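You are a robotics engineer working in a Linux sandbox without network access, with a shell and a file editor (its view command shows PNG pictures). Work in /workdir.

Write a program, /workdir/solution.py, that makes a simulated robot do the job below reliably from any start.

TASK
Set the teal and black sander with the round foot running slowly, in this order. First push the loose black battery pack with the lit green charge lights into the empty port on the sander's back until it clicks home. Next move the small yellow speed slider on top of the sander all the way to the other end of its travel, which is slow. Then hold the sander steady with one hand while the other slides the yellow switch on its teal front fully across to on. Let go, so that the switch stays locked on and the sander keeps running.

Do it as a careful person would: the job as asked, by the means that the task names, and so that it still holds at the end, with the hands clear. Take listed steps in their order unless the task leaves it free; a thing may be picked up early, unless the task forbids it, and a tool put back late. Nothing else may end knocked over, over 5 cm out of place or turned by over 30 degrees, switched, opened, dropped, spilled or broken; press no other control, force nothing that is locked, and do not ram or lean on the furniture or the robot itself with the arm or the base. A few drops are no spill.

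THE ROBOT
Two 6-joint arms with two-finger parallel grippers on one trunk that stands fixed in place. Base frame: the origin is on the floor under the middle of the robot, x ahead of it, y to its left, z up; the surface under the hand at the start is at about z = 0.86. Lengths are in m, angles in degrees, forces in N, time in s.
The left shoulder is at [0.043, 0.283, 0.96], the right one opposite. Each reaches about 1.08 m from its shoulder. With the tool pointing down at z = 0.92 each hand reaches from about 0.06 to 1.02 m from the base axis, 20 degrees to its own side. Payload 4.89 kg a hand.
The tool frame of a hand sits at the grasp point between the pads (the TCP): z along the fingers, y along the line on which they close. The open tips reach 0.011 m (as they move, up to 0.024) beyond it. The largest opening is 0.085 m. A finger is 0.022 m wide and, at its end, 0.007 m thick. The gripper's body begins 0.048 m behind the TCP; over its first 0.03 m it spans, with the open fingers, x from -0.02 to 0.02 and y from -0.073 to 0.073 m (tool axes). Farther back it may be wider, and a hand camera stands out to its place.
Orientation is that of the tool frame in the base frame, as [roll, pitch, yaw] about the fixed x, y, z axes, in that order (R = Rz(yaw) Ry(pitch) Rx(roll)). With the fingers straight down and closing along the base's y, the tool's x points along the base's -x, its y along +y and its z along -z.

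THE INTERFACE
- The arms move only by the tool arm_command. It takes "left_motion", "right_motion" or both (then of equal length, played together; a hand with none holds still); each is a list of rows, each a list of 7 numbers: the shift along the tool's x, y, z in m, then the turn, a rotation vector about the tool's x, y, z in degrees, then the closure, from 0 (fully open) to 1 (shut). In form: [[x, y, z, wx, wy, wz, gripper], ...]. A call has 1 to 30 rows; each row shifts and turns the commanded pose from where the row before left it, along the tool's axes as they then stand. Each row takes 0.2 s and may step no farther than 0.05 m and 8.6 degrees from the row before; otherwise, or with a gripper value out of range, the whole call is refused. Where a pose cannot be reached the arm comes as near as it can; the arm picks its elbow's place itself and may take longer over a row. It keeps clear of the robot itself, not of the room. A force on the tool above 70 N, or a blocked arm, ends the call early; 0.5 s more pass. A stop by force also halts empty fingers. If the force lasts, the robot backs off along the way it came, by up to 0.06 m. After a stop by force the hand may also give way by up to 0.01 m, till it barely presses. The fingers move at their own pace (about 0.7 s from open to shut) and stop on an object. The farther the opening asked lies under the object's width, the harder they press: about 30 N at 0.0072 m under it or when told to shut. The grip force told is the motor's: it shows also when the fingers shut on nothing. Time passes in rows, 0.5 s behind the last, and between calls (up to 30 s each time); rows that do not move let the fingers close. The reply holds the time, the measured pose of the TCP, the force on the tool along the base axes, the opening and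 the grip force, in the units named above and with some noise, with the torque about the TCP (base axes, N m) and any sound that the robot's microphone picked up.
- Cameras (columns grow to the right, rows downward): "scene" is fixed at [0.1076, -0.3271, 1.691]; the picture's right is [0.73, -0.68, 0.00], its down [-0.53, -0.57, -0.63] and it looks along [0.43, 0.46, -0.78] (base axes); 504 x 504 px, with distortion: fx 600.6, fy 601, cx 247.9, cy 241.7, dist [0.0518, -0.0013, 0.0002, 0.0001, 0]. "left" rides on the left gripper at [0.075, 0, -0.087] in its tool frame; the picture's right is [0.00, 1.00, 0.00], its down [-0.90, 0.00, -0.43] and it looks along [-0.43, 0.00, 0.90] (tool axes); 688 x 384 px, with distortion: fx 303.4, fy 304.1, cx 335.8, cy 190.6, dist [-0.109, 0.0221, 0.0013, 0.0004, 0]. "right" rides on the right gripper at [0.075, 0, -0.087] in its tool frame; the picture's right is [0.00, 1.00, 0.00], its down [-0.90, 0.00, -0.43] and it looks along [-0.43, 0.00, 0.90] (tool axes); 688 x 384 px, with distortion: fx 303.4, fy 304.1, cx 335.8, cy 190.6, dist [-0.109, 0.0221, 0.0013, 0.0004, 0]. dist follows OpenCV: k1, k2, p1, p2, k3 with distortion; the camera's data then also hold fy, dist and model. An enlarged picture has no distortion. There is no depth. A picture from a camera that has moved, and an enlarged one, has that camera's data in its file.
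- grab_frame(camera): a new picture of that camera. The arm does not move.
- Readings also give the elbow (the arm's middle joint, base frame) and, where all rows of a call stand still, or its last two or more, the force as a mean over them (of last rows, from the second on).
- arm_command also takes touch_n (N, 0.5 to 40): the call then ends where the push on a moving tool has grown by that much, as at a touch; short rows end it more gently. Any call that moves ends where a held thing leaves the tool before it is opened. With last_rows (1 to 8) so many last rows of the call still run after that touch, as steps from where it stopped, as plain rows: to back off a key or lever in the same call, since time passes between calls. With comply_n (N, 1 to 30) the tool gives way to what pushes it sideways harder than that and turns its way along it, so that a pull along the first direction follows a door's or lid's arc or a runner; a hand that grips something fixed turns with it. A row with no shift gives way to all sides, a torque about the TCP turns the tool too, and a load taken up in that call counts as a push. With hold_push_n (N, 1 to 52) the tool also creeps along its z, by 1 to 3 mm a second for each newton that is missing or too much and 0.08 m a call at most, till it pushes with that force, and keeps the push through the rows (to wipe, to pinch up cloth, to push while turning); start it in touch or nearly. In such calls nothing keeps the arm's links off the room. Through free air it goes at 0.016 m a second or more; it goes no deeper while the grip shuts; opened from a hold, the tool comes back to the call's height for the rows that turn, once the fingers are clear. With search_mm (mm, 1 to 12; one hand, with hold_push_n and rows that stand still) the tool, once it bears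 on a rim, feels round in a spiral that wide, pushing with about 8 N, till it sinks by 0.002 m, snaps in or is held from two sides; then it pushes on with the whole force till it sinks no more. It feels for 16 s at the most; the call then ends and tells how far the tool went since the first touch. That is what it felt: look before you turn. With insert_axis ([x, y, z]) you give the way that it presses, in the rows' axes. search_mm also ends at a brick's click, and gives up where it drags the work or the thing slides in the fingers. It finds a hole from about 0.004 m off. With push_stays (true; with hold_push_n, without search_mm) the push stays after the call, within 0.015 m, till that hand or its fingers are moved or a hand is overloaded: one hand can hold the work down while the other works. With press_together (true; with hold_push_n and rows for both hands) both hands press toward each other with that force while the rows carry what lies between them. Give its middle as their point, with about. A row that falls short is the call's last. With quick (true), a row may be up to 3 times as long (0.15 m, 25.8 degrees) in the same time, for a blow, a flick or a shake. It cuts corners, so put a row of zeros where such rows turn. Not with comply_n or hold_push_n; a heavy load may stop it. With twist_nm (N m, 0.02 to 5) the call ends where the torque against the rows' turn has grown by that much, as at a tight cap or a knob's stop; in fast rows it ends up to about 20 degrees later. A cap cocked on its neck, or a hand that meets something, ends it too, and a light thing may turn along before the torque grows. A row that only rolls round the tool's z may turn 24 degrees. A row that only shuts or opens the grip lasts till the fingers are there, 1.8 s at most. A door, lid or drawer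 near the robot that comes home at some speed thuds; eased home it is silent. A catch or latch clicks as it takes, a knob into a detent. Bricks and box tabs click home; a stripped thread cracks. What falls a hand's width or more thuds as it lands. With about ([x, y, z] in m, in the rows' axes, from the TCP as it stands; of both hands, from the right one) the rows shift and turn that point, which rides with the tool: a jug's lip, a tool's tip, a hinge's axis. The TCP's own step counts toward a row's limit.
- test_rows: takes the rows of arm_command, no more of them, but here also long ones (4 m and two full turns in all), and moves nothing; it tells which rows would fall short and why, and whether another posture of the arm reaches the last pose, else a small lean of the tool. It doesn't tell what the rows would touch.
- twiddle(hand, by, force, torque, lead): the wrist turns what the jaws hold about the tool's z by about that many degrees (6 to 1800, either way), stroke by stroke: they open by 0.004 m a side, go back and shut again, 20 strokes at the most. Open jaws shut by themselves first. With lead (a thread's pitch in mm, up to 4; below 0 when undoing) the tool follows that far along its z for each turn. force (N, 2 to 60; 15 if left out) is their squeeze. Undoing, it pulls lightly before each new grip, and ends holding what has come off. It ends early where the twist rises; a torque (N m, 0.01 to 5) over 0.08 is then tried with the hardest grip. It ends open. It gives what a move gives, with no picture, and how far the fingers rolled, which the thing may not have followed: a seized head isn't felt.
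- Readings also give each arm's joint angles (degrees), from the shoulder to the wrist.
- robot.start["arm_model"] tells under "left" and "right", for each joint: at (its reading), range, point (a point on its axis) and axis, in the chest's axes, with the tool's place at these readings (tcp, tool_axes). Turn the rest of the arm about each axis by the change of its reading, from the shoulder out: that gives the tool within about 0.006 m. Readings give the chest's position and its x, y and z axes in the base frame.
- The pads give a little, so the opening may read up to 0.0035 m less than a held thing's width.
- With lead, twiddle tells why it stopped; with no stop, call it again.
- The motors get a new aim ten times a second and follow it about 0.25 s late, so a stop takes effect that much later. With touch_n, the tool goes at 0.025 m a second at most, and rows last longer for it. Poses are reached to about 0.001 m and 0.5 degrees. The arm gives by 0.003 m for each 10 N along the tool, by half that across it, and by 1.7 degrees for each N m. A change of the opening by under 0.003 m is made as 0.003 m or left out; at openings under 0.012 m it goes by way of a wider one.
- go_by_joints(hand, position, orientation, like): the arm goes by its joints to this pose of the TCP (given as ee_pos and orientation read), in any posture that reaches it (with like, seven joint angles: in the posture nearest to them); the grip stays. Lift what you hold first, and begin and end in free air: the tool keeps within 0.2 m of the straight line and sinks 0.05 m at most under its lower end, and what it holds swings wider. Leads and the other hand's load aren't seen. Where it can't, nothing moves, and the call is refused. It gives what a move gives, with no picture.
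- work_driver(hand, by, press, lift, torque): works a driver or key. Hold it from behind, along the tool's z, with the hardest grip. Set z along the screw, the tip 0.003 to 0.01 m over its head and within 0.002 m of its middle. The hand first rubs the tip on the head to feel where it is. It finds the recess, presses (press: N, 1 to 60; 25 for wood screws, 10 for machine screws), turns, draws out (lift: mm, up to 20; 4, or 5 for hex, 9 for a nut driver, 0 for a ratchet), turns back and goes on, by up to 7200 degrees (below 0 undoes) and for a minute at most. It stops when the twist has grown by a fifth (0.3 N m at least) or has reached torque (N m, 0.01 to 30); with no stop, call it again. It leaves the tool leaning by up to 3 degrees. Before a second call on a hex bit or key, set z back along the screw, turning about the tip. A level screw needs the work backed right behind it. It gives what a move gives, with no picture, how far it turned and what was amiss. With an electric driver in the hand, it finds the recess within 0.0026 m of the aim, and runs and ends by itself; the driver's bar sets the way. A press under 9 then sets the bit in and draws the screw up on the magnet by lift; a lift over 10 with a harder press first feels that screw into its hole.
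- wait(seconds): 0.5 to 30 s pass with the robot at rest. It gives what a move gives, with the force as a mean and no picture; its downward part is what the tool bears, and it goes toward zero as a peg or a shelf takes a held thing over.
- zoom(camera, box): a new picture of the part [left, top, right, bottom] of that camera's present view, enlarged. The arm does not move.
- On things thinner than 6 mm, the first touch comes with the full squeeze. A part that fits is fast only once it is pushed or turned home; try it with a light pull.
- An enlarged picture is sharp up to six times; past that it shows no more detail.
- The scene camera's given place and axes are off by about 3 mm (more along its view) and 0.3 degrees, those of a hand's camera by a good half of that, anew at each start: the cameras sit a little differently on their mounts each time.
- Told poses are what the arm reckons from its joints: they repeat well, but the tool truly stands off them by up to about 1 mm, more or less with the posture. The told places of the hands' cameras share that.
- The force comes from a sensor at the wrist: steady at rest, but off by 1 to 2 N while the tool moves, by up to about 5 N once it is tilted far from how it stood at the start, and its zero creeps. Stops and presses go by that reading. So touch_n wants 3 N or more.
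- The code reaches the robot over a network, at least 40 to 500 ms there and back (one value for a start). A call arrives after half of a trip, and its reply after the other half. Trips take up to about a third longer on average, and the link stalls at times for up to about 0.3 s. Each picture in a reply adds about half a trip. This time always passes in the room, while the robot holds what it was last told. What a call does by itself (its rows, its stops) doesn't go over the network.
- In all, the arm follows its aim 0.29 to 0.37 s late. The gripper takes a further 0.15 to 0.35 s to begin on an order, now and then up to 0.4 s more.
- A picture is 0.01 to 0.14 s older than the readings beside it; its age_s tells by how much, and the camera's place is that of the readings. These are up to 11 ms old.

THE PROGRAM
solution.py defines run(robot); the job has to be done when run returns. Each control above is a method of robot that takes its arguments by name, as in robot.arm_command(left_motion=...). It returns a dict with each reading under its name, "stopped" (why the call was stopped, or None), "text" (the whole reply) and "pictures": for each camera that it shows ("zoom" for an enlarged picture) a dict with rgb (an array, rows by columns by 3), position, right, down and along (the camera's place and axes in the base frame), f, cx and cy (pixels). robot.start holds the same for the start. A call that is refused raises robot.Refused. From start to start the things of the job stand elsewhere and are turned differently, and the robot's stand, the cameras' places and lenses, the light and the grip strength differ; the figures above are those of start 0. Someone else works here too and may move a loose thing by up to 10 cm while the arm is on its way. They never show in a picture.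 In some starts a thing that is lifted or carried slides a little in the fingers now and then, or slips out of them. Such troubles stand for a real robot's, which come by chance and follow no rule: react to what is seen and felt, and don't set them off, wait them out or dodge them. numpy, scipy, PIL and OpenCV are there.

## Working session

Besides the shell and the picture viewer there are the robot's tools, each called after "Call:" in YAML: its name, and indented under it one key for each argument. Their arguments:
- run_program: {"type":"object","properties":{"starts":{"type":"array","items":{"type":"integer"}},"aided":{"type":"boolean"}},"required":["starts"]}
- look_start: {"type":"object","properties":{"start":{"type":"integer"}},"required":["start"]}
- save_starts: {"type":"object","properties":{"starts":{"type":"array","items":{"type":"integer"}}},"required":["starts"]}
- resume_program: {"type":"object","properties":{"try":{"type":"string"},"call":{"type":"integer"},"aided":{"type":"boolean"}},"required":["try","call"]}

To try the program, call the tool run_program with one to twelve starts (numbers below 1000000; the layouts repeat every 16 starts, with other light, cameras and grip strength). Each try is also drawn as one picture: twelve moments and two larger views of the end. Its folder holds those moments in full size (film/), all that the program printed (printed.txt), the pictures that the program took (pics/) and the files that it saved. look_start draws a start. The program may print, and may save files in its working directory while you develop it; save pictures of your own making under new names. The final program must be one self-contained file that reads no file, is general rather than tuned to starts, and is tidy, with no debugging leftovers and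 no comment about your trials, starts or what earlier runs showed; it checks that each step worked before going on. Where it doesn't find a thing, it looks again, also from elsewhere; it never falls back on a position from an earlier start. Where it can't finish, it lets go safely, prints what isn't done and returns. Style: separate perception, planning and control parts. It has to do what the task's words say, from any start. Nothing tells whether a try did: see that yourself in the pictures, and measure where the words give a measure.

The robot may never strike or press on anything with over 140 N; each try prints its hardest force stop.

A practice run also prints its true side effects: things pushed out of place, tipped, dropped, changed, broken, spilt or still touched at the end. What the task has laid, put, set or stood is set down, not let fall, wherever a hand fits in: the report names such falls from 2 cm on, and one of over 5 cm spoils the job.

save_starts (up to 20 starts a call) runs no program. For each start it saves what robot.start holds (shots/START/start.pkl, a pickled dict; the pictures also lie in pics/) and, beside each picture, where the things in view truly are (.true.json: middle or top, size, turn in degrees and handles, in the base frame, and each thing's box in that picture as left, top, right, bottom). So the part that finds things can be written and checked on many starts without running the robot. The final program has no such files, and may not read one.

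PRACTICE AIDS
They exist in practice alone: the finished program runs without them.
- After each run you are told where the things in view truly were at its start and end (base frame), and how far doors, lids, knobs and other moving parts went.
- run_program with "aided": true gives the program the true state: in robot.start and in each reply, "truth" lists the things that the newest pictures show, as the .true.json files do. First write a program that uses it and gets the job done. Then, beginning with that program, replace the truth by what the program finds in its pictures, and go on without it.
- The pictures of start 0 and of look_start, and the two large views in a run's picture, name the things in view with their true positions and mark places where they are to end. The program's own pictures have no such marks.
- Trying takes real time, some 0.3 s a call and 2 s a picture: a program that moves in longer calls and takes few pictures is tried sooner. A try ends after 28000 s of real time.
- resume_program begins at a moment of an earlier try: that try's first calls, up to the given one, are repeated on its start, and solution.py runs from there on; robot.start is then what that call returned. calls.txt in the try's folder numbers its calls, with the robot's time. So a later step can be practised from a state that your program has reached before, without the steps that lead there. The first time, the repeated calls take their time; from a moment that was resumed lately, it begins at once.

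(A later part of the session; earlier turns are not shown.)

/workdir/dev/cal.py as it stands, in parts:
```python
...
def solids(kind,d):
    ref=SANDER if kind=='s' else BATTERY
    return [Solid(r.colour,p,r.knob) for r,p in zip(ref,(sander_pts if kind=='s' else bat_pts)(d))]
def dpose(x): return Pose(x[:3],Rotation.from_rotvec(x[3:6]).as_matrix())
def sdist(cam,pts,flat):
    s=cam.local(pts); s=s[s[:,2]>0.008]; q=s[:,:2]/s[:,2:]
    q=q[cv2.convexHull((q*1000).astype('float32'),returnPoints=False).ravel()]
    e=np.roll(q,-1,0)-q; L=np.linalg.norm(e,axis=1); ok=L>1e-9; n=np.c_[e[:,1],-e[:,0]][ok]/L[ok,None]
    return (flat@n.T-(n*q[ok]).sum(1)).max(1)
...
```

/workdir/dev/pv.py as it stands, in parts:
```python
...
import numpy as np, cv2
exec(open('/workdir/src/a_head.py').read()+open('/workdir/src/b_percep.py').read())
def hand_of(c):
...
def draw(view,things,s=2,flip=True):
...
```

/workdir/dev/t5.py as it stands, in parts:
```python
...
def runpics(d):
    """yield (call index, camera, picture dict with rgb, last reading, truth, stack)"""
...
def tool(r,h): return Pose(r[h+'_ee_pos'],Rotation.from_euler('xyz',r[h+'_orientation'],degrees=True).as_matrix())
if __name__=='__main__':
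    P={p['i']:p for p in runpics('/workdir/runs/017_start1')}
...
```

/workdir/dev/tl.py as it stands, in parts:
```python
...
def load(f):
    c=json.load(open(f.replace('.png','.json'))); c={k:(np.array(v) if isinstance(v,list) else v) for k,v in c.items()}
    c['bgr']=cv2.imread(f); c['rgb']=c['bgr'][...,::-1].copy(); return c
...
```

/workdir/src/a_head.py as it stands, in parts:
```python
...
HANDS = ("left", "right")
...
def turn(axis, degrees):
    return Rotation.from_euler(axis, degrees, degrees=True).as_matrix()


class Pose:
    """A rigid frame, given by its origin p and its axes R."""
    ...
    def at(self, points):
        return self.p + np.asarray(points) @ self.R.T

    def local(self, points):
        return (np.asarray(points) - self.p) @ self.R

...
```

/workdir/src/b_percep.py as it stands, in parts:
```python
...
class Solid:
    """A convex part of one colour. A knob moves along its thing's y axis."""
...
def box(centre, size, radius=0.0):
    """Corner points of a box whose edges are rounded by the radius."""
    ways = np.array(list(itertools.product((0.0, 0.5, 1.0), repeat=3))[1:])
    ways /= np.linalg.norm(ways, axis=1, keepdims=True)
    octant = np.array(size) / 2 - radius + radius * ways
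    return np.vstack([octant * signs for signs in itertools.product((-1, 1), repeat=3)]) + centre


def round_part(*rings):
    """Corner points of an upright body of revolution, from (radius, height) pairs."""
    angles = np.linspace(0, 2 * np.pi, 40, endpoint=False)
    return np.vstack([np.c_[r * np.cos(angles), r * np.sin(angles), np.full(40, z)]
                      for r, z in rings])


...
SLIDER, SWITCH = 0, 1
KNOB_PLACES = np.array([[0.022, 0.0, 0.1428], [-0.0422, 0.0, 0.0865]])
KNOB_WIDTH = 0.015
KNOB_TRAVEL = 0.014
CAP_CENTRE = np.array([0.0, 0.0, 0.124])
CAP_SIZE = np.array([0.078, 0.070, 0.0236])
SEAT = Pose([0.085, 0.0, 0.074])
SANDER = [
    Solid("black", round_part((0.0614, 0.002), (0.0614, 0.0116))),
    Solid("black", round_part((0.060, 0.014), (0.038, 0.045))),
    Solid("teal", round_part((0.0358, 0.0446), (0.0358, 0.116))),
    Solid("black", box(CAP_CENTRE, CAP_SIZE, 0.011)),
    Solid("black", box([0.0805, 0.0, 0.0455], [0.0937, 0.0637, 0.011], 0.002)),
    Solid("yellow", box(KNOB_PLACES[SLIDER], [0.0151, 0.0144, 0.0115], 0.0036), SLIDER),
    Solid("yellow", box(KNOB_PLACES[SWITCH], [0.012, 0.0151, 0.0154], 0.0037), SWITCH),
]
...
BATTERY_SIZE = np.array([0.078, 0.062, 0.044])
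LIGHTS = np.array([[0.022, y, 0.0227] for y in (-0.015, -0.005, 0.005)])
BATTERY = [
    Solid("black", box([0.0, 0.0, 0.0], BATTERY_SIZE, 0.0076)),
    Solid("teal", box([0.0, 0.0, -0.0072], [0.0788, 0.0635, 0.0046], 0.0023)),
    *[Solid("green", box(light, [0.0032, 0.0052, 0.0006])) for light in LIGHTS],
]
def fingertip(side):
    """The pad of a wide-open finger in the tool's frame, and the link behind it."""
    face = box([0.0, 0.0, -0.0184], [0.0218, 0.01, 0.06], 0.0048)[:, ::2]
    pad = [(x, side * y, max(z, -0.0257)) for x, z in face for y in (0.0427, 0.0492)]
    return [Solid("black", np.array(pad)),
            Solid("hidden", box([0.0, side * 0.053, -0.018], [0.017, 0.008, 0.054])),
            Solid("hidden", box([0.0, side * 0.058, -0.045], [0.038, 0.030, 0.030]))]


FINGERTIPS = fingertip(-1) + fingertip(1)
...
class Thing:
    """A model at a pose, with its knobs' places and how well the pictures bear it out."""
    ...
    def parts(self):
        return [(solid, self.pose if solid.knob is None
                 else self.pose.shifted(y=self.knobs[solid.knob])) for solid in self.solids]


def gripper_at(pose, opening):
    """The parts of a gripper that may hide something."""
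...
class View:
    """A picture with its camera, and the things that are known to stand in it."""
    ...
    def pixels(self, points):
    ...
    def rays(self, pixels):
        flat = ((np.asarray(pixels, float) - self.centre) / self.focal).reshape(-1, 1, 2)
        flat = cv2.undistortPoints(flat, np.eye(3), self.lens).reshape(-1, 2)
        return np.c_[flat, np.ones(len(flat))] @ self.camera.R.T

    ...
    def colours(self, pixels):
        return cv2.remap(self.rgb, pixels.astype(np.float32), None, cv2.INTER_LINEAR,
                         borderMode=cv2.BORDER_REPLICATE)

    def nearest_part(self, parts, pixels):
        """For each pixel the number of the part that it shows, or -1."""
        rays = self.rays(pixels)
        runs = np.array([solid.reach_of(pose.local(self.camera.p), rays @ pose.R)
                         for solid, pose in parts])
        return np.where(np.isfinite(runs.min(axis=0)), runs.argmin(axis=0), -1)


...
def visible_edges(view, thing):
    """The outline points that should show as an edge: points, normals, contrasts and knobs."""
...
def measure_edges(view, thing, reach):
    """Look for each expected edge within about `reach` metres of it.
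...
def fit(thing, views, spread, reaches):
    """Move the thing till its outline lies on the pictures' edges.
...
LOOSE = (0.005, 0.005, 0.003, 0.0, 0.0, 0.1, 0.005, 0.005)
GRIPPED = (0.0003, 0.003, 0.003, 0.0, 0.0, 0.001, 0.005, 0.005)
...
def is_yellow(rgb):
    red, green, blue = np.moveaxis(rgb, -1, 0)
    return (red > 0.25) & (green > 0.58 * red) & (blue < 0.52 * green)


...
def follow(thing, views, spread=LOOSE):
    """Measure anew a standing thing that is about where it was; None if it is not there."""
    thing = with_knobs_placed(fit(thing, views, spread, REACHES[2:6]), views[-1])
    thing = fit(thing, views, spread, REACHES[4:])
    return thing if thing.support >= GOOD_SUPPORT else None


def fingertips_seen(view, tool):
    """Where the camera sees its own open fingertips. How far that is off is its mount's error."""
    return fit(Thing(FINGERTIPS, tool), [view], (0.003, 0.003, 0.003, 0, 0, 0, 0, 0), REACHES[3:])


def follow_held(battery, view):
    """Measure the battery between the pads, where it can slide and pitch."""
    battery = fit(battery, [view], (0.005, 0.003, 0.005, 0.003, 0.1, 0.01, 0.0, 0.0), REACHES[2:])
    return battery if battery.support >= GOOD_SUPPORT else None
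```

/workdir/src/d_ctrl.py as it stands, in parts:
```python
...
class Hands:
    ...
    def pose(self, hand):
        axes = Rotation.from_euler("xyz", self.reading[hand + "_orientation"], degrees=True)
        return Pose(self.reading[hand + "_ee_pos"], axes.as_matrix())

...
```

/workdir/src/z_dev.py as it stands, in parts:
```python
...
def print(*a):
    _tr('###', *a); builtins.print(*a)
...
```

```bash
cd /workdir && sed -e 's/  TRUE.*sander \[/ S[/; s/  */ /g' runs/020_start2/trace.txt | cut -c1-200 | grep -B24 -A1 "not where it was"
```

```text
 42 93.2 check_knob/read_knob/move r [0.639, 0.0309, 1.0663] [179.8, 0.2, 169.1] F[-0.0, 0.5, -0.1] o0.0325 
 43 PICTURE right check_knob/read_knob/view S[0.65, 0.029, 0.929] -101.0 t0 pack [0.701, 0.019, 0.934] 79.0 t0 slider 0.0 switch 0.0
 follow S [0.6174, 0.0354, 0.8596] yaw -11.39 tilt [-0.0, 0.0] k [7.1, 6.6] (True, True) sup 0.80
 44 95.2 switch_on/withdraw/set_opening l [0.5994, 0.0389, 0.9838] [179.9, 60.1, 169.2] F[-0.9, -2.2, -3.4] o0.0853 
 45 97.6 switch_on/withdraw/move l [0.5311, 0.0518, 1.0237] [179.9, 60.1, 169.2] F[-1.4, -1.8, -3.9] o0.0853 
 46 99.9 switch_on/take_hold/set_opening r [0.639, 0.031, 1.0663] [179.8, 0.2, 169.1] F[0.1, 0.7, -0.1] o0.0853 
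 47 101.3 switch_on/take_hold/move r [0.629, 0.0335, 1.06] [-179.7, 0.1, 168.6] F[0.6, 0.2, 0.1] o0.0853 
 48 PICTURE right switch_on/take_hold/view S[0.65, 0.029, 0.929] -101.0 t0 pack [0.701, 0.019, 0.934] 79.0 t0 slider 0.0 switch 0.0
 follow S [0.6167, 0.0354, 0.8603] yaw -10.87 tilt [-0.0, -0.0] k [7.1, 7.1] (True, True) sup 0.80
 49 105.5 switch_on/take_hold/move r [0.6286, 0.0328, 0.9899] [179.7, -0.3, 169.1] F[0.0, 0.5, 0.4] o0.0853 
 50 107.8 switch_on/take_hold/set_opening r [0.6287, 0.0328, 0.9906] [179.4, -0.4, 169.0] F[-0.5, -0.6, 2.0] o0.0707 
 51 109.2 switch_on/move l [0.5296, 0.0524, 1.0236] [179.9, 60.1, 169.2] F[-1.4, -1.8, -3.8] o0.0853 
 52 111.1 slide_knob/read_knob/move l [0.5171, 0.0545, 0.9792] [179.9, 60.1, 169.1] F[-1.4, -2.1, -3.1] o0.0853 
 53 PICTURE left slide_knob/read_knob/view S[0.65, 0.029, 0.929] -101.0 t0 pack [0.701, 0.019, 0.934] 79.0 t0 slider 0.0 switch 0.0
 follow S [0.6169, 0.0356, 0.8593] yaw -10.87 tilt [-0.0, -0.0] k [7.3, 6.7] (False, True) sup 0.57
 54 113.5 switch_on/slide_knob/set_opening l [0.5169, 0.0543, 0.9793] [179.9, 60.1, 169.0] F[-1.4, -2.2, -3.2] o0.0317 
 55 115.3 switch_on/slide_knob/move l [0.5399, 0.0571, 0.9643] [179.9, 60.1, 169.0] F[-1.2, -2.5, -3.4] o0.0317 
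 56 117.4 switch_on/slide_knob/move l [0.5571, 0.0539, 0.9551] [-179.2, 59.9, 169.8] F[-1.5, -2.1, -3.7] o0.0317 
 57 121.1 switch_on/slide_knob/feel l [0.5528, 0.0305, 0.9551] [179.7, 60.0, 169.0] F[-1.7, 0.0, -2.8] o0.032 heard: click stopped in row 16 (left hand): the force on the tool changed by as much as wa
 58 123.7 switch_on/slide_knob/move l [0.5338, 0.0446, 0.9673] [179.7, 60.0, 169.0] F[-1.4, -2.4, -3.8] o0.0317 
 59 125.2 check_knob/read_knob/move l [0.5174, 0.0553, 0.9775] [-179.3, 59.9, 169.3] F[-1.2, -2.0, -3.6] o0.0317 
 60 PICTURE left check_knob/read_knob/view S[0.65, 0.029, 0.929] -101.0 t0 pack [0.701, 0.019, 0.934] 80.0 t0 slider 0.0 switch 0.014
 follow None
 find_sander None
### While switching the sander on: the sander is not where it was
 61 127.2 let_go/withdraw/set_opening r [0.6287, 0.0325, 0.9907] [179.3, -0.4, 169.2] F[0.1, 0.3, 0.2] o0.0853 
```

```bash
cd /workdir && ls runs/020_start3/film; sed -n 12,18p runs/020_start3/calls.txt | cut -c1-200; cat > dev/t7.py <<'EOF'
from t5 import *
P={p['i']:p for p in runpics('/workdir/runs/020_start3')}
Q={p['i']:p for p in runpics('/workdir/runs/020_start2')}
ims=[]
for p,S in ((P[78],Thing(SANDER,Pose([0.6068,-0.0159,0.8599],turn('z',7.84)),np.array([.007,-.007]))),(Q[60],Thing(SANDER,Pose([0.6169, 0.0356, 0.8593],turn('z',-10.87)),np.array([.007,-.007])))):
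    r=p['last']; pic=dict(p['pic']); T=tool(r,p['cam'])
    first=[q for q in (P if p is P[78] else Q).values() if q['cam']==p['cam']][0]; T0=tool(first['last'],p['cam'])
    e=T0.local(fingertips_seen(View(first['pic']),T0).pose.p); pic['position']=pic['position']-T.R@e
    v=View(pic,[gripper_at(tool(r,h),r[h+'_opening']) for h in HANDS])
    ims.append(draw(v,[S],s=2))
    px=v.pixels(S.parts()[-1][1].at(SANDER[-1].core)); print(np.round(np.median(v.colours(px[None])[0],0),2), is_yellow(v.colours(px[None])).mean(), np.percentile(pic['rgb'][...,0],80))
cv2.imwrite('/workdir/v/a.png',np.vstack(ims))
EOF
cd dev && python3 t7.py
```

```text
00_0s.png
01_20s.png
02_41s.png
03_53s.png
04_81s.png
05_102s.png
06_120s.png
07_143s.png
08_171s.png
09_192s.png
10_228s.png
11_257s.png
12 26.5 s grab_frame
13 34.0 s arm_command
14 35.2 s arm_command
15 37.3 s arm_command
16 40.9 s arm_command
17 42.6 s arm_command
18 47.0 s arm_command
[0.59 0.34 0.06] 0.18421052631578946 160.0
[0.69 0.39 0.07] 0.4407894736842105 153.0
```

View /workdir/v/a.png

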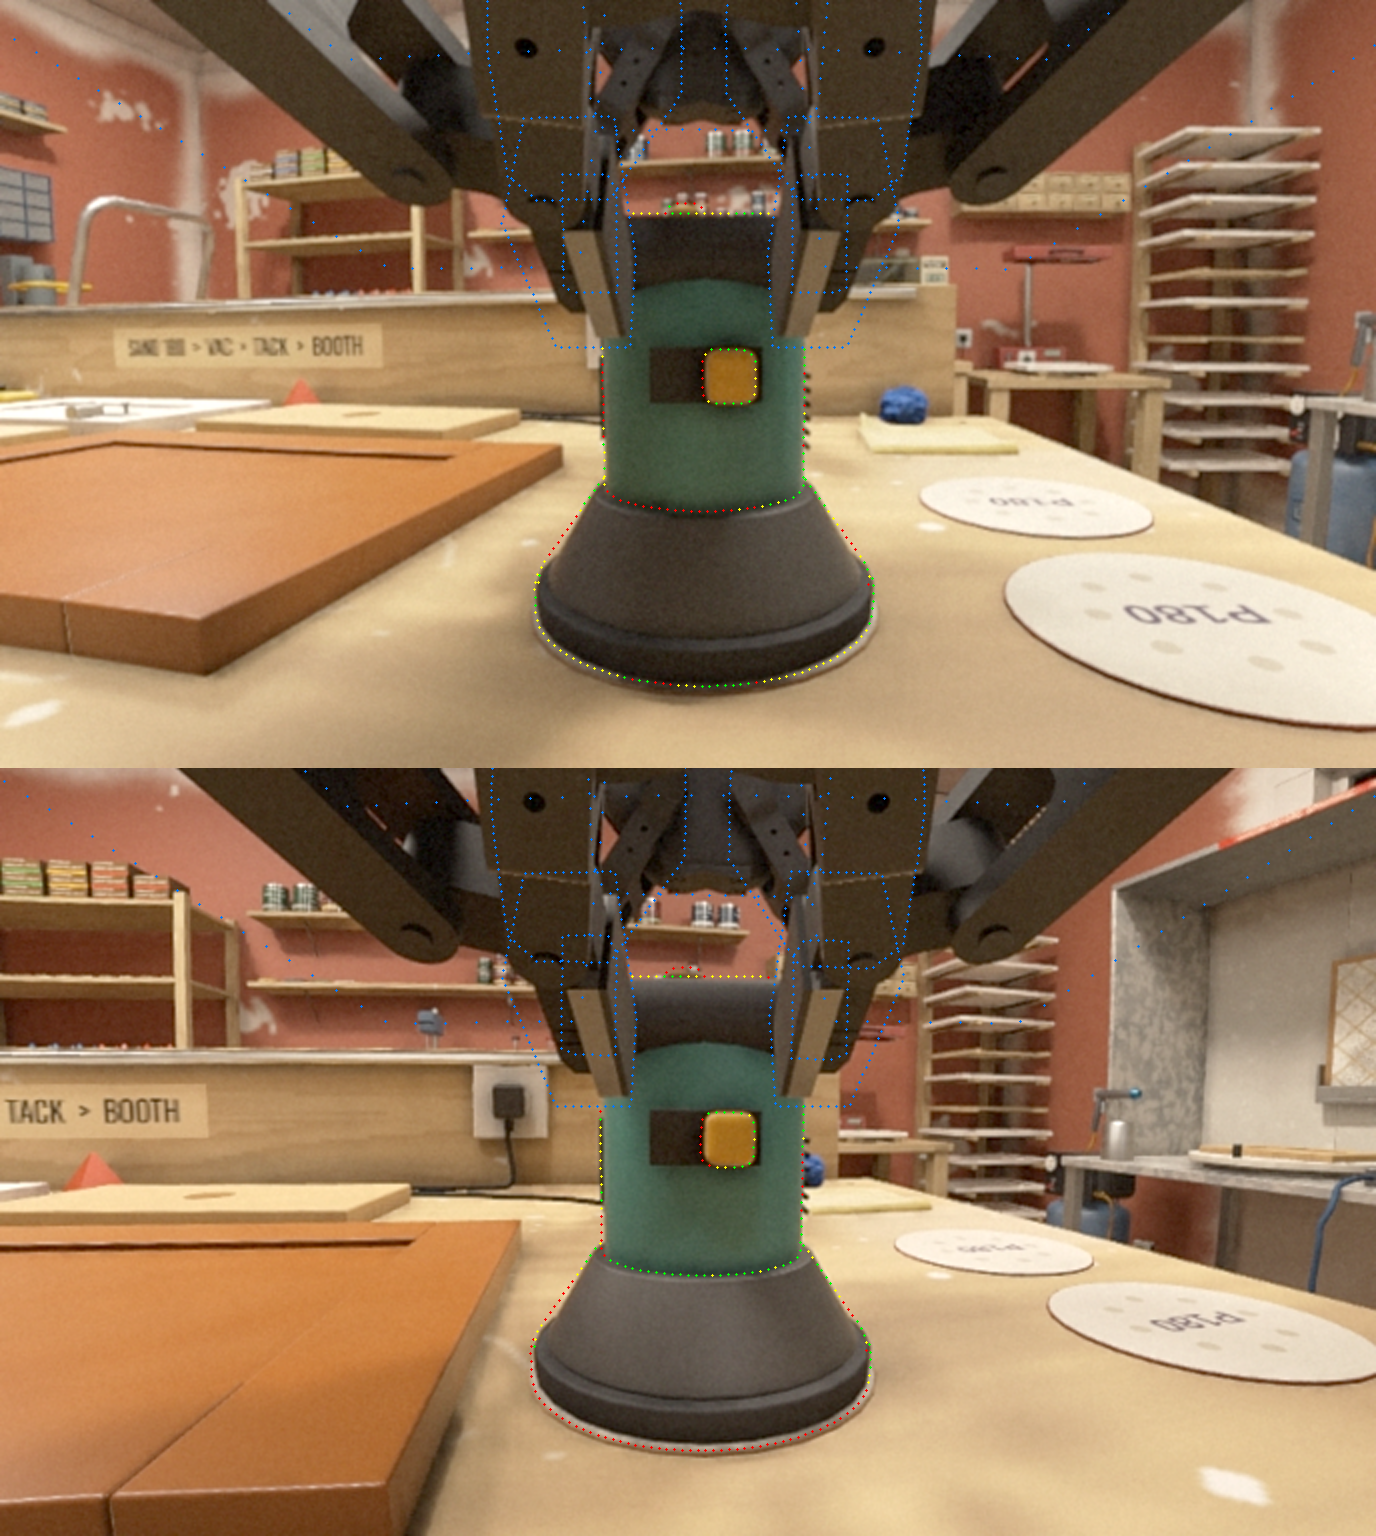

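View /workdir/runs/020_start3/film.png

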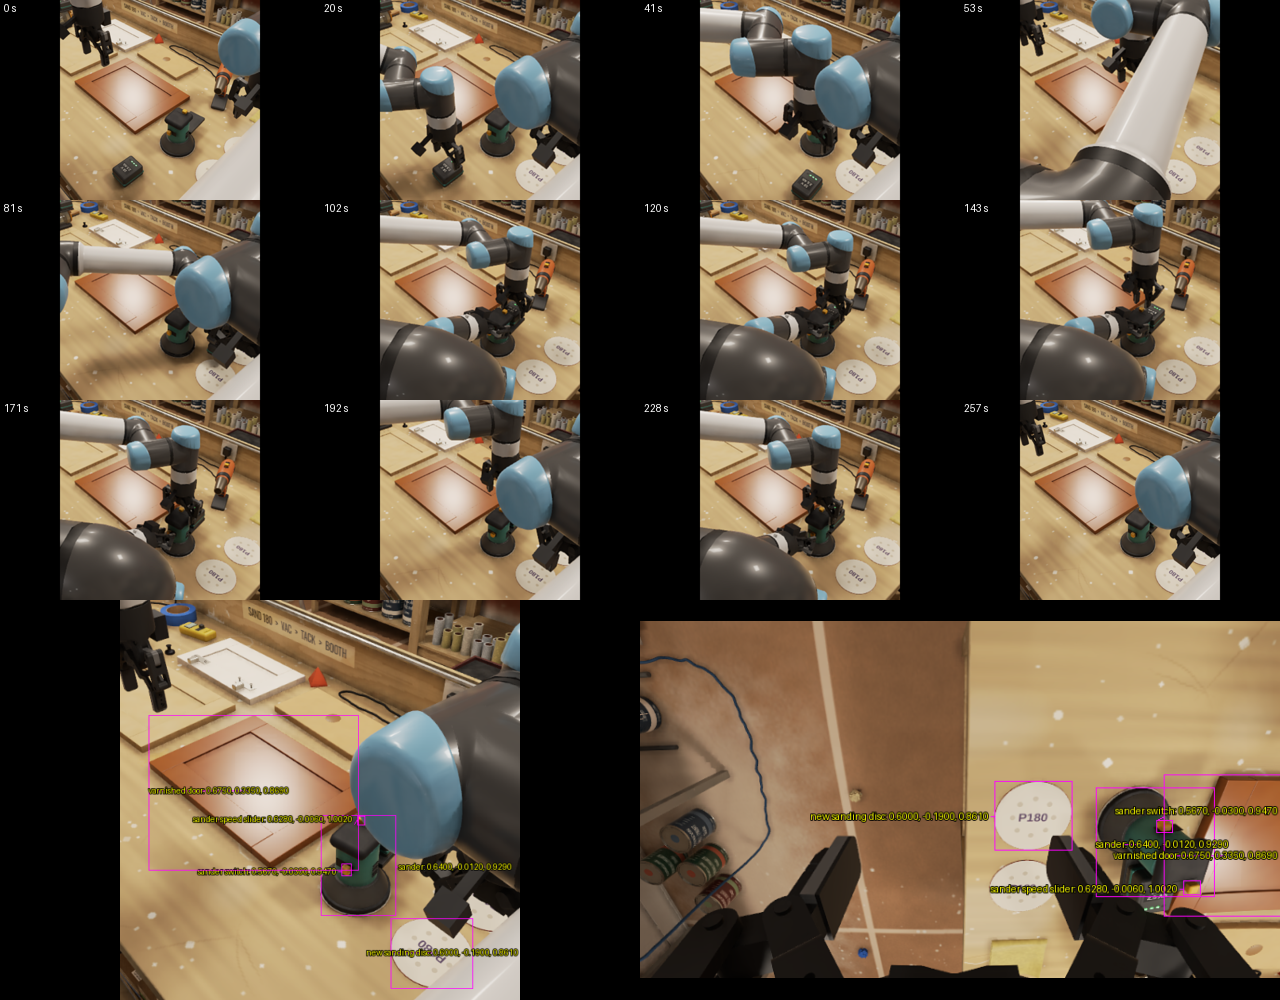

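```bash
cd /workdir && cat > solution.py <<'EOF'
def run(robot):
    print(robot.start['text'][:900])
    r=robot.grab_frame(camera='left'); print([t for t in r['truth'] if 'batt' in t['name']])
    robot.grab_frame(camera='right')
    robot.grab_frame(camera='scene')
EOF
```

```text
(no output)
```

Call:
resume_program:
  try: "020_start3"
  call: 13
  aided: true

```text
start 3: the program ran to its end; ended at 35 s after 3 calls; force stops 0; side effects: pack sander is still touched; picture: runs/021_start3/film.png
truly, at the start (base frame, m): sander middle [0.64, -0.011, 0.929], turned -82.0 degrees; sander speed slider middle [0.63, -0.02, 1.002], slid to 0.014 (shut 0.0, open 0.014); sander switch middle [0.564, -0.015, 0.947], slid to 0.0 (shut 0.0, open 0.014); new sanding disc middle [0.6, -0.19, 0.861], turned 90.0 degrees; new sanding disc middle [0.75, -0.19, 0.861], turned 90.0 degrees; battery pack middle [0.4, 0.0, 0.882], turned 90.0 degrees; used sanding disc middle [0.607, -0.016, 0.861], turned 98.0 degrees; varnished door middle [0.675, 0.335, 0.869], turned 90.0 degrees
truly, at the end (base frame, m): sander middle [0.64, -0.011, 0.929], turned -82.0 degrees; sander speed slider middle [0.63, -0.02, 1.002], slid to 0.014 (shut 0.0, open 0.014); sander switch middle [0.564, -0.015, 0.947], slid to 0.0 (shut 0.0, open 0.014); battery pack middle [0.454, -0.122, 0.882], turned 99.0 degrees; new sanding disc middle [0.6, -0.19, 0.861], turned 90.0 degrees; used sanding disc middle [0.607, -0.016, 0.861], turned 98.0 degrees; new sanding disc middle [0.75, -0.19, 0.861], turned 90.0 degrees
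truly, parts that move: sander speed slider slides from 0 (shut) to 14 (open) mm: 14 at the start, 14 to 14 on the way, 14 at the end; sander switch slides from 0 (shut) to 14 (open) mm: 0 at the start, 0 to 0 on the way, 0 at the end
t: 34.0
left_ee_pos: [0.4535, -0.1221, 0.9111]
left_orientation: [179.8, -0.1, -171.2]
left_contact_force: [-0.3, -0.1, 4.3]
left_torque: [0.06, -0.07, -0.07]
left_opening: 0.062
left_grasp_force: 34.3
left_joint angles: [42.5, 29.2, 0.0, 87.7, 116.7, 90.1, 51.4]
left_elbow: [0.2079, 0.2749, 1.3312]
right_ee_pos: [0.45, -0.3198, 1.17]
right_orientation: [-180.0, 0.0, 180.0]
right_contact_force: [-0.4, -0.1, -0.9]
right_torque: [0.0, -0.07, 0.01]
right_opening: 0.0853
right_grasp_force: 0.1
right_joint angles: [-5.0, -15.0, 0.0, 98.9, 83.9, 90.0, -5.1]
right_elbow: [-0.049, -0.4031, 1.3708]
left joints allow a turn about the tool's z of: [220.0, -120.0]
chest position: [0.0002, -0.0004, 0.9601]
chest axes: [[1.0, 0.0, -0.0001], [0.0, 1.0, 0.0002], [0.0001, -0.0002, 1.0]]
stopped in row 18 (left hand): the force on the tool changed by as much as was asked; the commanded pose now lies on th
[{'name': 'battery pack', 'centre': [0.454, -0.122, 0.882], 'size': [0.062, 0.078, 0.044], 'yaw': 99.0, 'tilt': 0, 'foot_top_z': [0.86, 0.904]}]
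```

```bash
cd /workdir && nproc && cat > dev/cal2.py <<'EOF'
from t5 import *
from cal import sdist,dpose
import sys
D=dict(fr=.0614,fz0=.002,fz1=.0116,cr0=.058,cz0=.014,cr1=.037,cz1=.045,br=.0355,bz0=.0446,
 cx=0.,cz=.124,cl=.078,cw=.070,ch=.0236,cr=.011,px=.0805,pz=.0455,pl=.0937,pw=.0637,ph=.011,pr=.002,
 sx=.022,sz=.1428,sl=.0151,sw=.0144,sh=.0115,sr=.0036,wx=-.0422,wz=.0865,wl=.012,ww=.0151,wh=.0154,wr=.0037,
 Bl=.078,Bw=.062,Bh=.044,Br=.0076,Btz=-.0072,Btl=.0788,Btw=.0635,Bth=.0046,Btr=.0023,Blx=.022,Blz=.0227,Bly=-.005,Bld=.010,Bll=.0032,Blw=.0052,
 Ftip=.0116,Fwd=.0218,Fr=.0048,Fz0=-.0257,Fy0=.0427,Ft=.0065,bias=0.0)
def pts(kind,d):
    g=type('o',(),d)
    if kind=='s': return [round_part((g.fr,g.fz0),(g.fr,g.fz1)),round_part((g.cr0,g.cz0),(g.cr1,g.cz1)),round_part((g.br,g.bz0),(g.br,.116)),
      box([g.cx,0,g.cz],[g.cl,g.cw,g.ch],g.cr),box([g.px,0,g.pz],[g.pl,g.pw,g.ph],g.pr),box([g.sx,0,g.sz],[g.sl,g.sw,g.sh],g.sr),box([g.wx,0,g.wz],[g.wl,g.ww,g.wh],g.wr)]
    if kind=='b': return [box([0,0,0],[g.Bl,g.Bw,g.Bh],g.Br),box([0,0,g.Btz],[g.Btl,g.Btw,g.Bth],g.Btr)]+[box([g.Blx,g.Bly+k*g.Bld,g.Blz],[g.Bll,g.Blw,.0006]) for k in (-1,0,1)]
    o=box([0,0,g.Ftip-0.03],[g.Fwd,2*g.Fr+1e-4,0.06],g.Fr)[:,::2]; out=[s.corners for s in FINGERTIPS]
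    for j,side in ((0,-1),(3,1)): out[j]=np.array([(x,side*y,max(z,g.Fz0)) for x,z in o for y in (g.Fy0,g.Fy0+g.Ft)])
    return out
REF=dict(s=SANDER,b=BATTERY,f=FINGERTIPS)
def kind_of(k): return 'b' if k[0]=='B' else 'f' if k[0]=='F' else 's'
def truth_things(T):
    S=B=None
    if 'sander' in T:
        t=T['sander']; R=turn('z',t['yaw']+90); p=np.array(t['centre'])-R@[0.033,0,0]
        if 'used sanding disc' in T: p=(p+np.array(T['used sanding disc']['centre']))/2
        p[2]=.86
        k=np.array([.007-T['sander speed slider']['now'] if 'sander speed slider' in T else np.nan,.007-T['sander switch']['now'] if 'sander switch' in T else np.nan])
        S=Thing(SANDER,Pose(p,R),k)
    if 'battery pack' in T:
        t=T['battery pack']; B=Thing(BATTERY,Pose(t['centre'],turn('z',t['yaw']-90)))
    return S,B
def collect(runs):
    out=[]
    for run in runs:
        S0=Thing(SANDER,Pose([0,0,0]),np.array([-.007,.007])); B0=None
        for p in runpics(run):
            S,B=truth_things(p['truth']); r=p['last']
            if S: S.knobs=np.where(np.isnan(S.knobs),S0.knobs,S.knobs); S0=S
            if B: B0=B
            out.append(dict(p,run=run,S=S,B=B,known=[gripper_at(tool(r,h),r[h+'_opening']) for h in HANDS]+[t for t in (S0,B0) if t],tool=tool(r,p['cam']),open=r[p['cam']+'_opening']))
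    return out
if __name__=='__main__':
    runs=[r for r in sorted(glob.glob('/workdir/runs/*')) if r.split('/')[-1][:3] in sys.argv[1:]]
    pics=collect(runs); data=[]; nf={}
    for p in pics:
        g=(p['run'],p['cam'])
        for kind,t in (('s',p['S']),('b',p['B']),('f',Thing(FINGERTIPS,p['tool']) if p['open']>.0845 and p['tool'].R[2,2]<-.95 and nf.get(g,0)<2 else None)):
            if t is None: continue
            if kind=='f': nf[g]=nf.get(g,0)+1
            known=[] if kind=='f' else [k for k in p['known'] if k.solids is not REF[kind]]
            v=View(p['pic'],known); r=fit(t,[v],[.003,.003,.003,0,0,.01,0,0],(.003,.002,.001))
            if r.support>0.45: data.append(dict(view=v,cam=v.camera,kind=kind,pose=t.pose,knobs=t.knobs,group=g,init=r,open=p['open'],p=p))
    print(len(pics),'pictures',len(data),'sets',flush=True)
    groups=sorted({d['group'] for d in data}); keys=[k for k in D if k not in('Bw','Bh')]; nk=len(keys)
    x0=np.r_[[D[k] for k in keys],np.zeros(6*len(groups)+4*len(data))]; x=x0.copy()
    sig=np.r_[[.0007]*(nk-1),.3,np.tile([.0012,.0012,.0025,.003,.003,.003],len(groups)),np.concatenate([[.0005,.0005,.0003,.005] if d['kind']!='f' else [5e-5,5e-5,5e-5,1e-4] for d in data])]
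    for n,d in enumerate(data): d['g']=nk+6*groups.index(d['group']); d['o']=nk+6*len(groups)+4*n
    dims=lambda x:{**D,**dict(zip(keys,x))}
    own=lambda d,x:d['pose']@Pose(x[d['o']:d['o']+3],turn('z',np.degrees(x[d['o']+3])))
    def cam(d,x): return d['cam']@dpose(x[d['g']:d['g']+6])
    for it in range(4):
        dd=dims(x); sol={k:[Solid(r.colour,q,r.knob) for r,q in zip(REF[k],pts(k,dd))] for k in REF}
        for d in data:
            v=d['view']; v.camera=cam(d,x); t=Thing(sol[d['kind']],own(d,x),d['knobs']); d['thing']=t
            if it==0: t=replace(t,pose=d['init'].pose)
            P,n,_,_=visible_edges(v,t); r,g,c,k=measure_edges(v,t,0.0012 if it<2 else 0.0007); px=v.pixels(P); parts=t.parts()
            o=v.nearest_part(parts,px-0.7*n); out=v.nearest_part(parts+[q for k in v.known for q in k.parts()],px+2.5*n)
            fl=(v.rays(px+g[:,None]*n)@v.camera.R)[:,:2]
            d['obs']=[(j,fl[c&(o==j)],np.where(t.solids[j].colour in('yellow','green'),-1.,1.)*np.where((t.solids[j].colour=='teal')&(out[c&(o==j)]>=0),0,1)) for j in range(len(t.solids)) if (c&(o==j)).any()]
        def res(d,P,x):
            c=cam(d,x); parts=replace(d['thing'],pose=own(d,x)).parts()
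            return np.concatenate([sdist(c,parts[j][1].at(P[j]),fl)*d['view'].focal[0]+x[nk-1]*sg for j,fl,sg in d['obs']])
        base={k:pts(k,dd) for k in REF}; var={}
        for i,k in enumerate(keys[:-1]):
            y=x.copy(); y[i]+=2e-5; var[i]=pts(kind_of(k),dims(y))
        blocks=[]
        for d in data:
            r=res(d,base[d['kind']],x); idx=[i for i in var if kind_of(keys[i])==d['kind']]; cols=[(res(d,var[i],x)-r)/2e-5 for i in idx]
            for i in [nk-1,*range(d['g'],d['g']+6),*range(d['o'],d['o']+4)]:
                y=x.copy(); y[i]+=2e-5; idx.append(i); cols.append((res(d,base[d['kind']],y)-r)/2e-5)
            blocks.append((np.array(idx),np.array(cols).T,r))
        st=np.zeros(len(x))
        for q in range(10):
            A=np.diag(1/sig**2); b=(x-x0)/sig**2; sc=max(1.,(16 if it==0 else 2)/1.5**q)
            for idx,J,r in blocks:
                w=1/(1+((r+J@st[idx])/sc)**2)**2/4; A[np.ix_(idx,idx)]+=(J.T*w)@J; b[idx]+=(J.T*w)@r
            st=-np.linalg.solve(A,b)
        x+=st; print(it,'med',np.median(np.abs(np.concatenate([r+J@st[i] for i,J,r in blocks]))).round(3),flush=True)
    print({k:round(float(v)*1e3,2) for k,v in dims(x).items()})
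    G=x[nk:nk+6*len(groups)].reshape(-1,6); print('mount mean',np.round(G.mean(0)*1e3,2),'sd',np.round(G.std(0)*1e3,2))
    pickle.dump((dims(x),{g:G[i] for i,g in enumerate(groups)},[(d['p']['run'],d['p']['i'],d['kind'],own(d,x).p,own(d,x).yaw) for d in data]),open('/workdir/dev/dims2.pkl','wb'))
EOF
cd dev && time python3 cal2.py 016 017 020
```

```text
2
193 pictures 357 sets
0 med 0.263
1 med 0.214
2 med 0.212
3 med 0.212
{'fr': 61.16, 'fz0': 2.25, 'fz1': 11.6, 'cr0': 61.58, 'cz0': 10.62, 'cr1': 37.75, 'cz1': 45.29, 'br': 35.69, 'bz0': 43.9, 'cx': 0.27, 'cz': 123.58, 'cl': 77.97, 'cw': 70.08, 'ch': 24.41, 'cr': 12.06, 'px': 80.26, 'pz': 45.86, 'pl': 93.58, 'pw': 63.38, 'ph': 11.3, 'pr': 2.29, 'sx': 22.13, 'sz': 142.38, 'sl': 15.05, 'sw': 14.0, 'sh': 10.93, 'sr': 3.13, 'wx': -42.58, 'wz': 86.76, 'wl': 10.88, 'ww': 14.35, 'wh': 15.5, 'wr': 3.59, 'Bl': 78.23, 'Bw': 62.0, 'Bh': 44.0, 'Br': 7.48, 'Btz': -6.93, 'Btl': 79.09, 'Btw': 63.75, 'Bth': 6.71, 'Btr': 3.48, 'Blx': 22.25, 'Blz': 22.26, 'Bly': -5.03, 'Bld': 10.03, 'Bll': 3.13, 'Blw': 5.2, 'Ftip': 11.18, 'Fwd': 21.99, 'Fr': 5.06, 'Fz0': -26.14, 'Fy0': 42.66, 'Ft': 6.48, 'bias': 113.19}
mount mean [ 0.09  0.33 -0.06 -0.57  1.55 -0.84] sd [0.7  1.27 2.85 1.91 2.27 1.77]
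real	1m10.109s
user	1m7.225s
sys	0m1.868s
```

```bash
cd /workdir && python3 - <<'EOF'
s=open('src/b_percep.py').read()
rep=[("[[0.022, 0.0, 0.1428], [-0.0422, 0.0, 0.0865]]","[[0.0221, 0.0, 0.1424], [-0.0425, 0.0, 0.0868]]"),
("KNOB_WIDTH = 0.015","KNOB_WIDTH = 0.014"),
("CAP_CENTRE = np.array([0.0, 0.0, 0.124])","CAP_CENTRE = np.array([0.0, 0.0, 0.1236])"),
("[0.078, 0.070, 0.0236]","[0.078, 0.070, 0.0244]"),
("round_part((0.0614, 0.002), (0.0614, 0.0116))","round_part((0.0611, 0.0022), (0.0611, 0.0116))"),
("round_part((0.060, 0.014), (0.038, 0.045))","round_part((0.0603, 0.012), (0.0376, 0.0452))"),
("round_part((0.0358, 0.0446), (0.0358, 0.116))","round_part((0.0356, 0.044), (0.0356, 0.116))"),
("CAP_SIZE, 0.011)","CAP_SIZE, 0.012)"),
("box([0.0805, 0.0, 0.0455], [0.0937, 0.0637, 0.011], 0.002)","box([0.0803, 0.0, 0.0459], [0.0935, 0.0633, 0.0113], 0.0023)"),
("[0.0151, 0.0144, 0.0115], 0.0036)","[0.015, KNOB_WIDTH, 0.011], 0.0031)"),
("[0.012, 0.0151, 0.0154], 0.0037)","[0.011, KNOB_WIDTH, 0.0155], 0.0035)"),
("[[0.022, y, 0.0227] for","[[0.0222, y, 0.0223] for"),
("BATTERY_SIZE, 0.0076)","BATTERY_SIZE, 0.0075)"),
("box([0.0, 0.0, -0.0072], [0.0788, 0.0635, 0.0046], 0.0023)","box([0.0, 0.0, -0.007], [0.079, 0.0636, 0.0066], 0.0032)"),
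("box([0.0, 0.0, -0.0184], [0.0218, 0.01, 0.06], 0.0048)","box([0.0, 0.0, -0.0188], [0.022, 0.011, 0.06], 0.005)"),
("max(z, -0.0257)","max(z, -0.0261)"),
("(green > 0.58 * red) & (blue < 0.52 * green)","(green > 0.5 * red) & (blue < 0.52 * green)"),
]
for a,b in rep:
    assert a in s,a; s=s.replace(a,b)
open('src/b_percep.py','w').write(s)
EOF
cat > dev/ev.py <<'EOF'
from cal2 import *
from collections import defaultdict
runs=[r for r in sorted(glob.glob('/workdir/runs/*')) if r.split('/')[-1][:3] in sys.argv[1:]]
pics=collect(runs); rng=np.random.default_rng(0)
ref={(a,b,c):(p,y) for a,b,c,p,y in pickle.load(open('/workdir/dev/dims2.pkl','rb'))[2]}
mount={}; R=defaultdict(list)
for p in pics:
    g=(p['run'],p['cam'])
    if p['open']>.084 and mount.get(g,(0.5,0))[0]<.85:
        t=fingertips_seen(View(p['pic']),p['tool'])
        if t.support>mount.get(g,(0.5,0))[0]: mount[g]=(t.support,p['tool'].local(t.pose.p))
    pic=dict(p['pic'],position=p['pic']['position']-p['tool'].R@mount[g][1]); v=View(pic,p['known'])
    T=p['tool']; S=p['S']; B=p['B']
    if S:
        l=S.pose.local(T.p); up=T.R[2,2]<-.95
        name=('survey' if l[2]>.28 and abs(l[1])<.2 else 'parked' if l[2]>.28 else 'beside' if l[1]<-.08 else 'over' if l[0]>.06 else 'other' if l[0]<-.05 else 'top') if up else ('front-switch' if l[2]<.14 else 'front-far')
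        if not (name=='other' or l[2]<.04):
            rp,ry=ref.get((p['run'],p['i'],'s'),(S.pose.p,S.pose.yaw)); true=Pose(rp,turn('z',ry))
            gr=name=='front-switch'
            s0=Thing(SANDER,true@Pose(rng.normal(0,[.0004 if gr else .002,.002,.001]),turn('z',rng.normal(0,.3 if gr else 1))),-S.knobs)
            f=follow(s0,[v],GRIPPED if gr else LOOSE)
            if f is None: print('NONE',name,p['run'][-12:],p['i']); continue
            R[name].append([*true.local(f.pose.p)*1e3,f.pose.yaw-ry,*np.where(f.knobs_seen,(f.knobs-S.knobs)*1e3,np.nan),f.support])
    if B:
        held=abs(p['open']-.062)<.003 and np.linalg.norm(T.p-B.pose.p)<.03; near=np.linalg.norm(T.p-B.pose.p)<.09 and p['open']>.08
        if held or near:
            rp,ry=ref.get((p['run'],p['i'],'b'),(B.pose.p,B.pose.yaw)); true=Pose(rp,turn('z',ry))
            b0=Thing(BATTERY,true@Pose(rng.normal(0,[.002,.001,.002]),turn('z',rng.normal(0,.3))))
            f=follow_held(b0,v) if held else follow(b0,[v]); name='B-above' if not held else 'B-over' if 'press_home' in p['stack'] else 'B-held'
            if f is None: print('NONE',name,p['run'][-12:],p['i']); continue
            R[name].append([*true.local(f.pose.p)*1e3,f.pose.yaw-ry,*np.degrees(f.pose.R[2,:2]),f.support])
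np.set_printoptions(precision=2,suppress=True,linewidth=200)
import warnings; warnings.simplefilter('ignore')
for k,a in R.items():
    a=np.array(a); print(f'{k:13s} n{len(a):3d} mean',np.nanmean(a,0),'sd',np.nanstd(a,0),'\n        max',np.nanmax(abs(a),0)[:6],'minsup',a[:,6].min().round(2),'unseen',np.isnan(a[:,4:6]).sum(0))
EOF
cd dev && time python3 ev.py 016 017 020
```

```text
survey        n 20 mean [-0.22 -0.67  0.67 -0.01  0.28  0.21  0.85] sd [0.47 0.56 0.62 0.36 0.22 0.35 0.02] 
        max [1.1  1.45 1.97 0.5  0.79 0.95] minsup 0.82 unseen [1 0]
B-above       n 15 mean [ 0.16  0.04 -0.46 -0.02 -0.   -0.    0.75] sd [0.23 0.23 0.36 0.11 0.   0.   0.05] 
        max [0.54 0.43 1.13 0.23 0.   0.  ] minsup 0.72 unseen [0 0]
B-held        n 48 mean [ 0.05  0.09 -0.08 -0.02  0.09 -0.01  0.86] sd [0.16 0.24 0.35 0.15 0.28 0.02 0.05] 
        max [0.37 0.62 1.07 0.4  0.83 0.08] minsup 0.79 unseen [0 0]
parked        n 13 mean [-0.31 -0.7  -1.03  0.12  0.14  0.3   0.84] sd [0.88 0.76 0.91 0.5  0.4  0.42 0.03] 
        max [1.7  2.06 2.5  1.03 0.58 0.83] minsup 0.78 unseen [10  1]
front-far     n 24 mean [-0.12  0.23 -0.05  0.2  -0.15  0.23  0.77] sd [0.76 0.47 0.83 0.62 0.49 0.34 0.05] 
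        max [2.15 1.08 2.01 1.24 1.23 0.87] minsup 0.68 unseen [3 0]
beside        n 25 mean [ 0.25  0.11 -0.45 -0.01   nan   nan  0.8 ] sd [0.41 0.47 0.55 0.26  nan  nan 0.07] 
        max [1.41 0.99 1.33 0.65  nan  nan] minsup 0.61 unseen [25 25]
over          n 17 mean [ 0.07  0.1  -0.1   0.19  0.07   nan  0.91] sd [0.16 0.26 0.34 0.13 0.19  nan 0.02] 
        max [0.39 0.71 1.1  0.39 0.7   nan] minsup 0.85 unseen [ 0 17]
top           n 32 mean [-0.53 -0.06  0.62 -0.04  0.1   0.04  0.79] sd [0.39 0.33 0.44 0.38 0.12 0.26 0.05] 
        max [1.49 0.73 1.42 0.77 0.38 0.62] minsup 0.7 unseen [0 2]
front-switch  n 37 mean [ 0.05  0.13  0.   -0.04   nan -0.06  0.77] sd [0.31 0.36 0.43 0.26  nan 0.27 0.03] 
        max [0.83 0.84 1.14 0.61  nan 0.61] minsup 0.68 unseen [37  0]
B-over        n  4 mean [ 0.03  0.04 -0.56  0.09 -0.17  0.    0.86] sd [0.27 0.18 0.41 0.08 0.31 0.01 0.03] 
        max [0.48 0.29 0.99 0.19 0.64 0.02] minsup 0.81 unseen [0 0]
real	0m26.235s
user	0m26.189s
sys	0m0.191s
```

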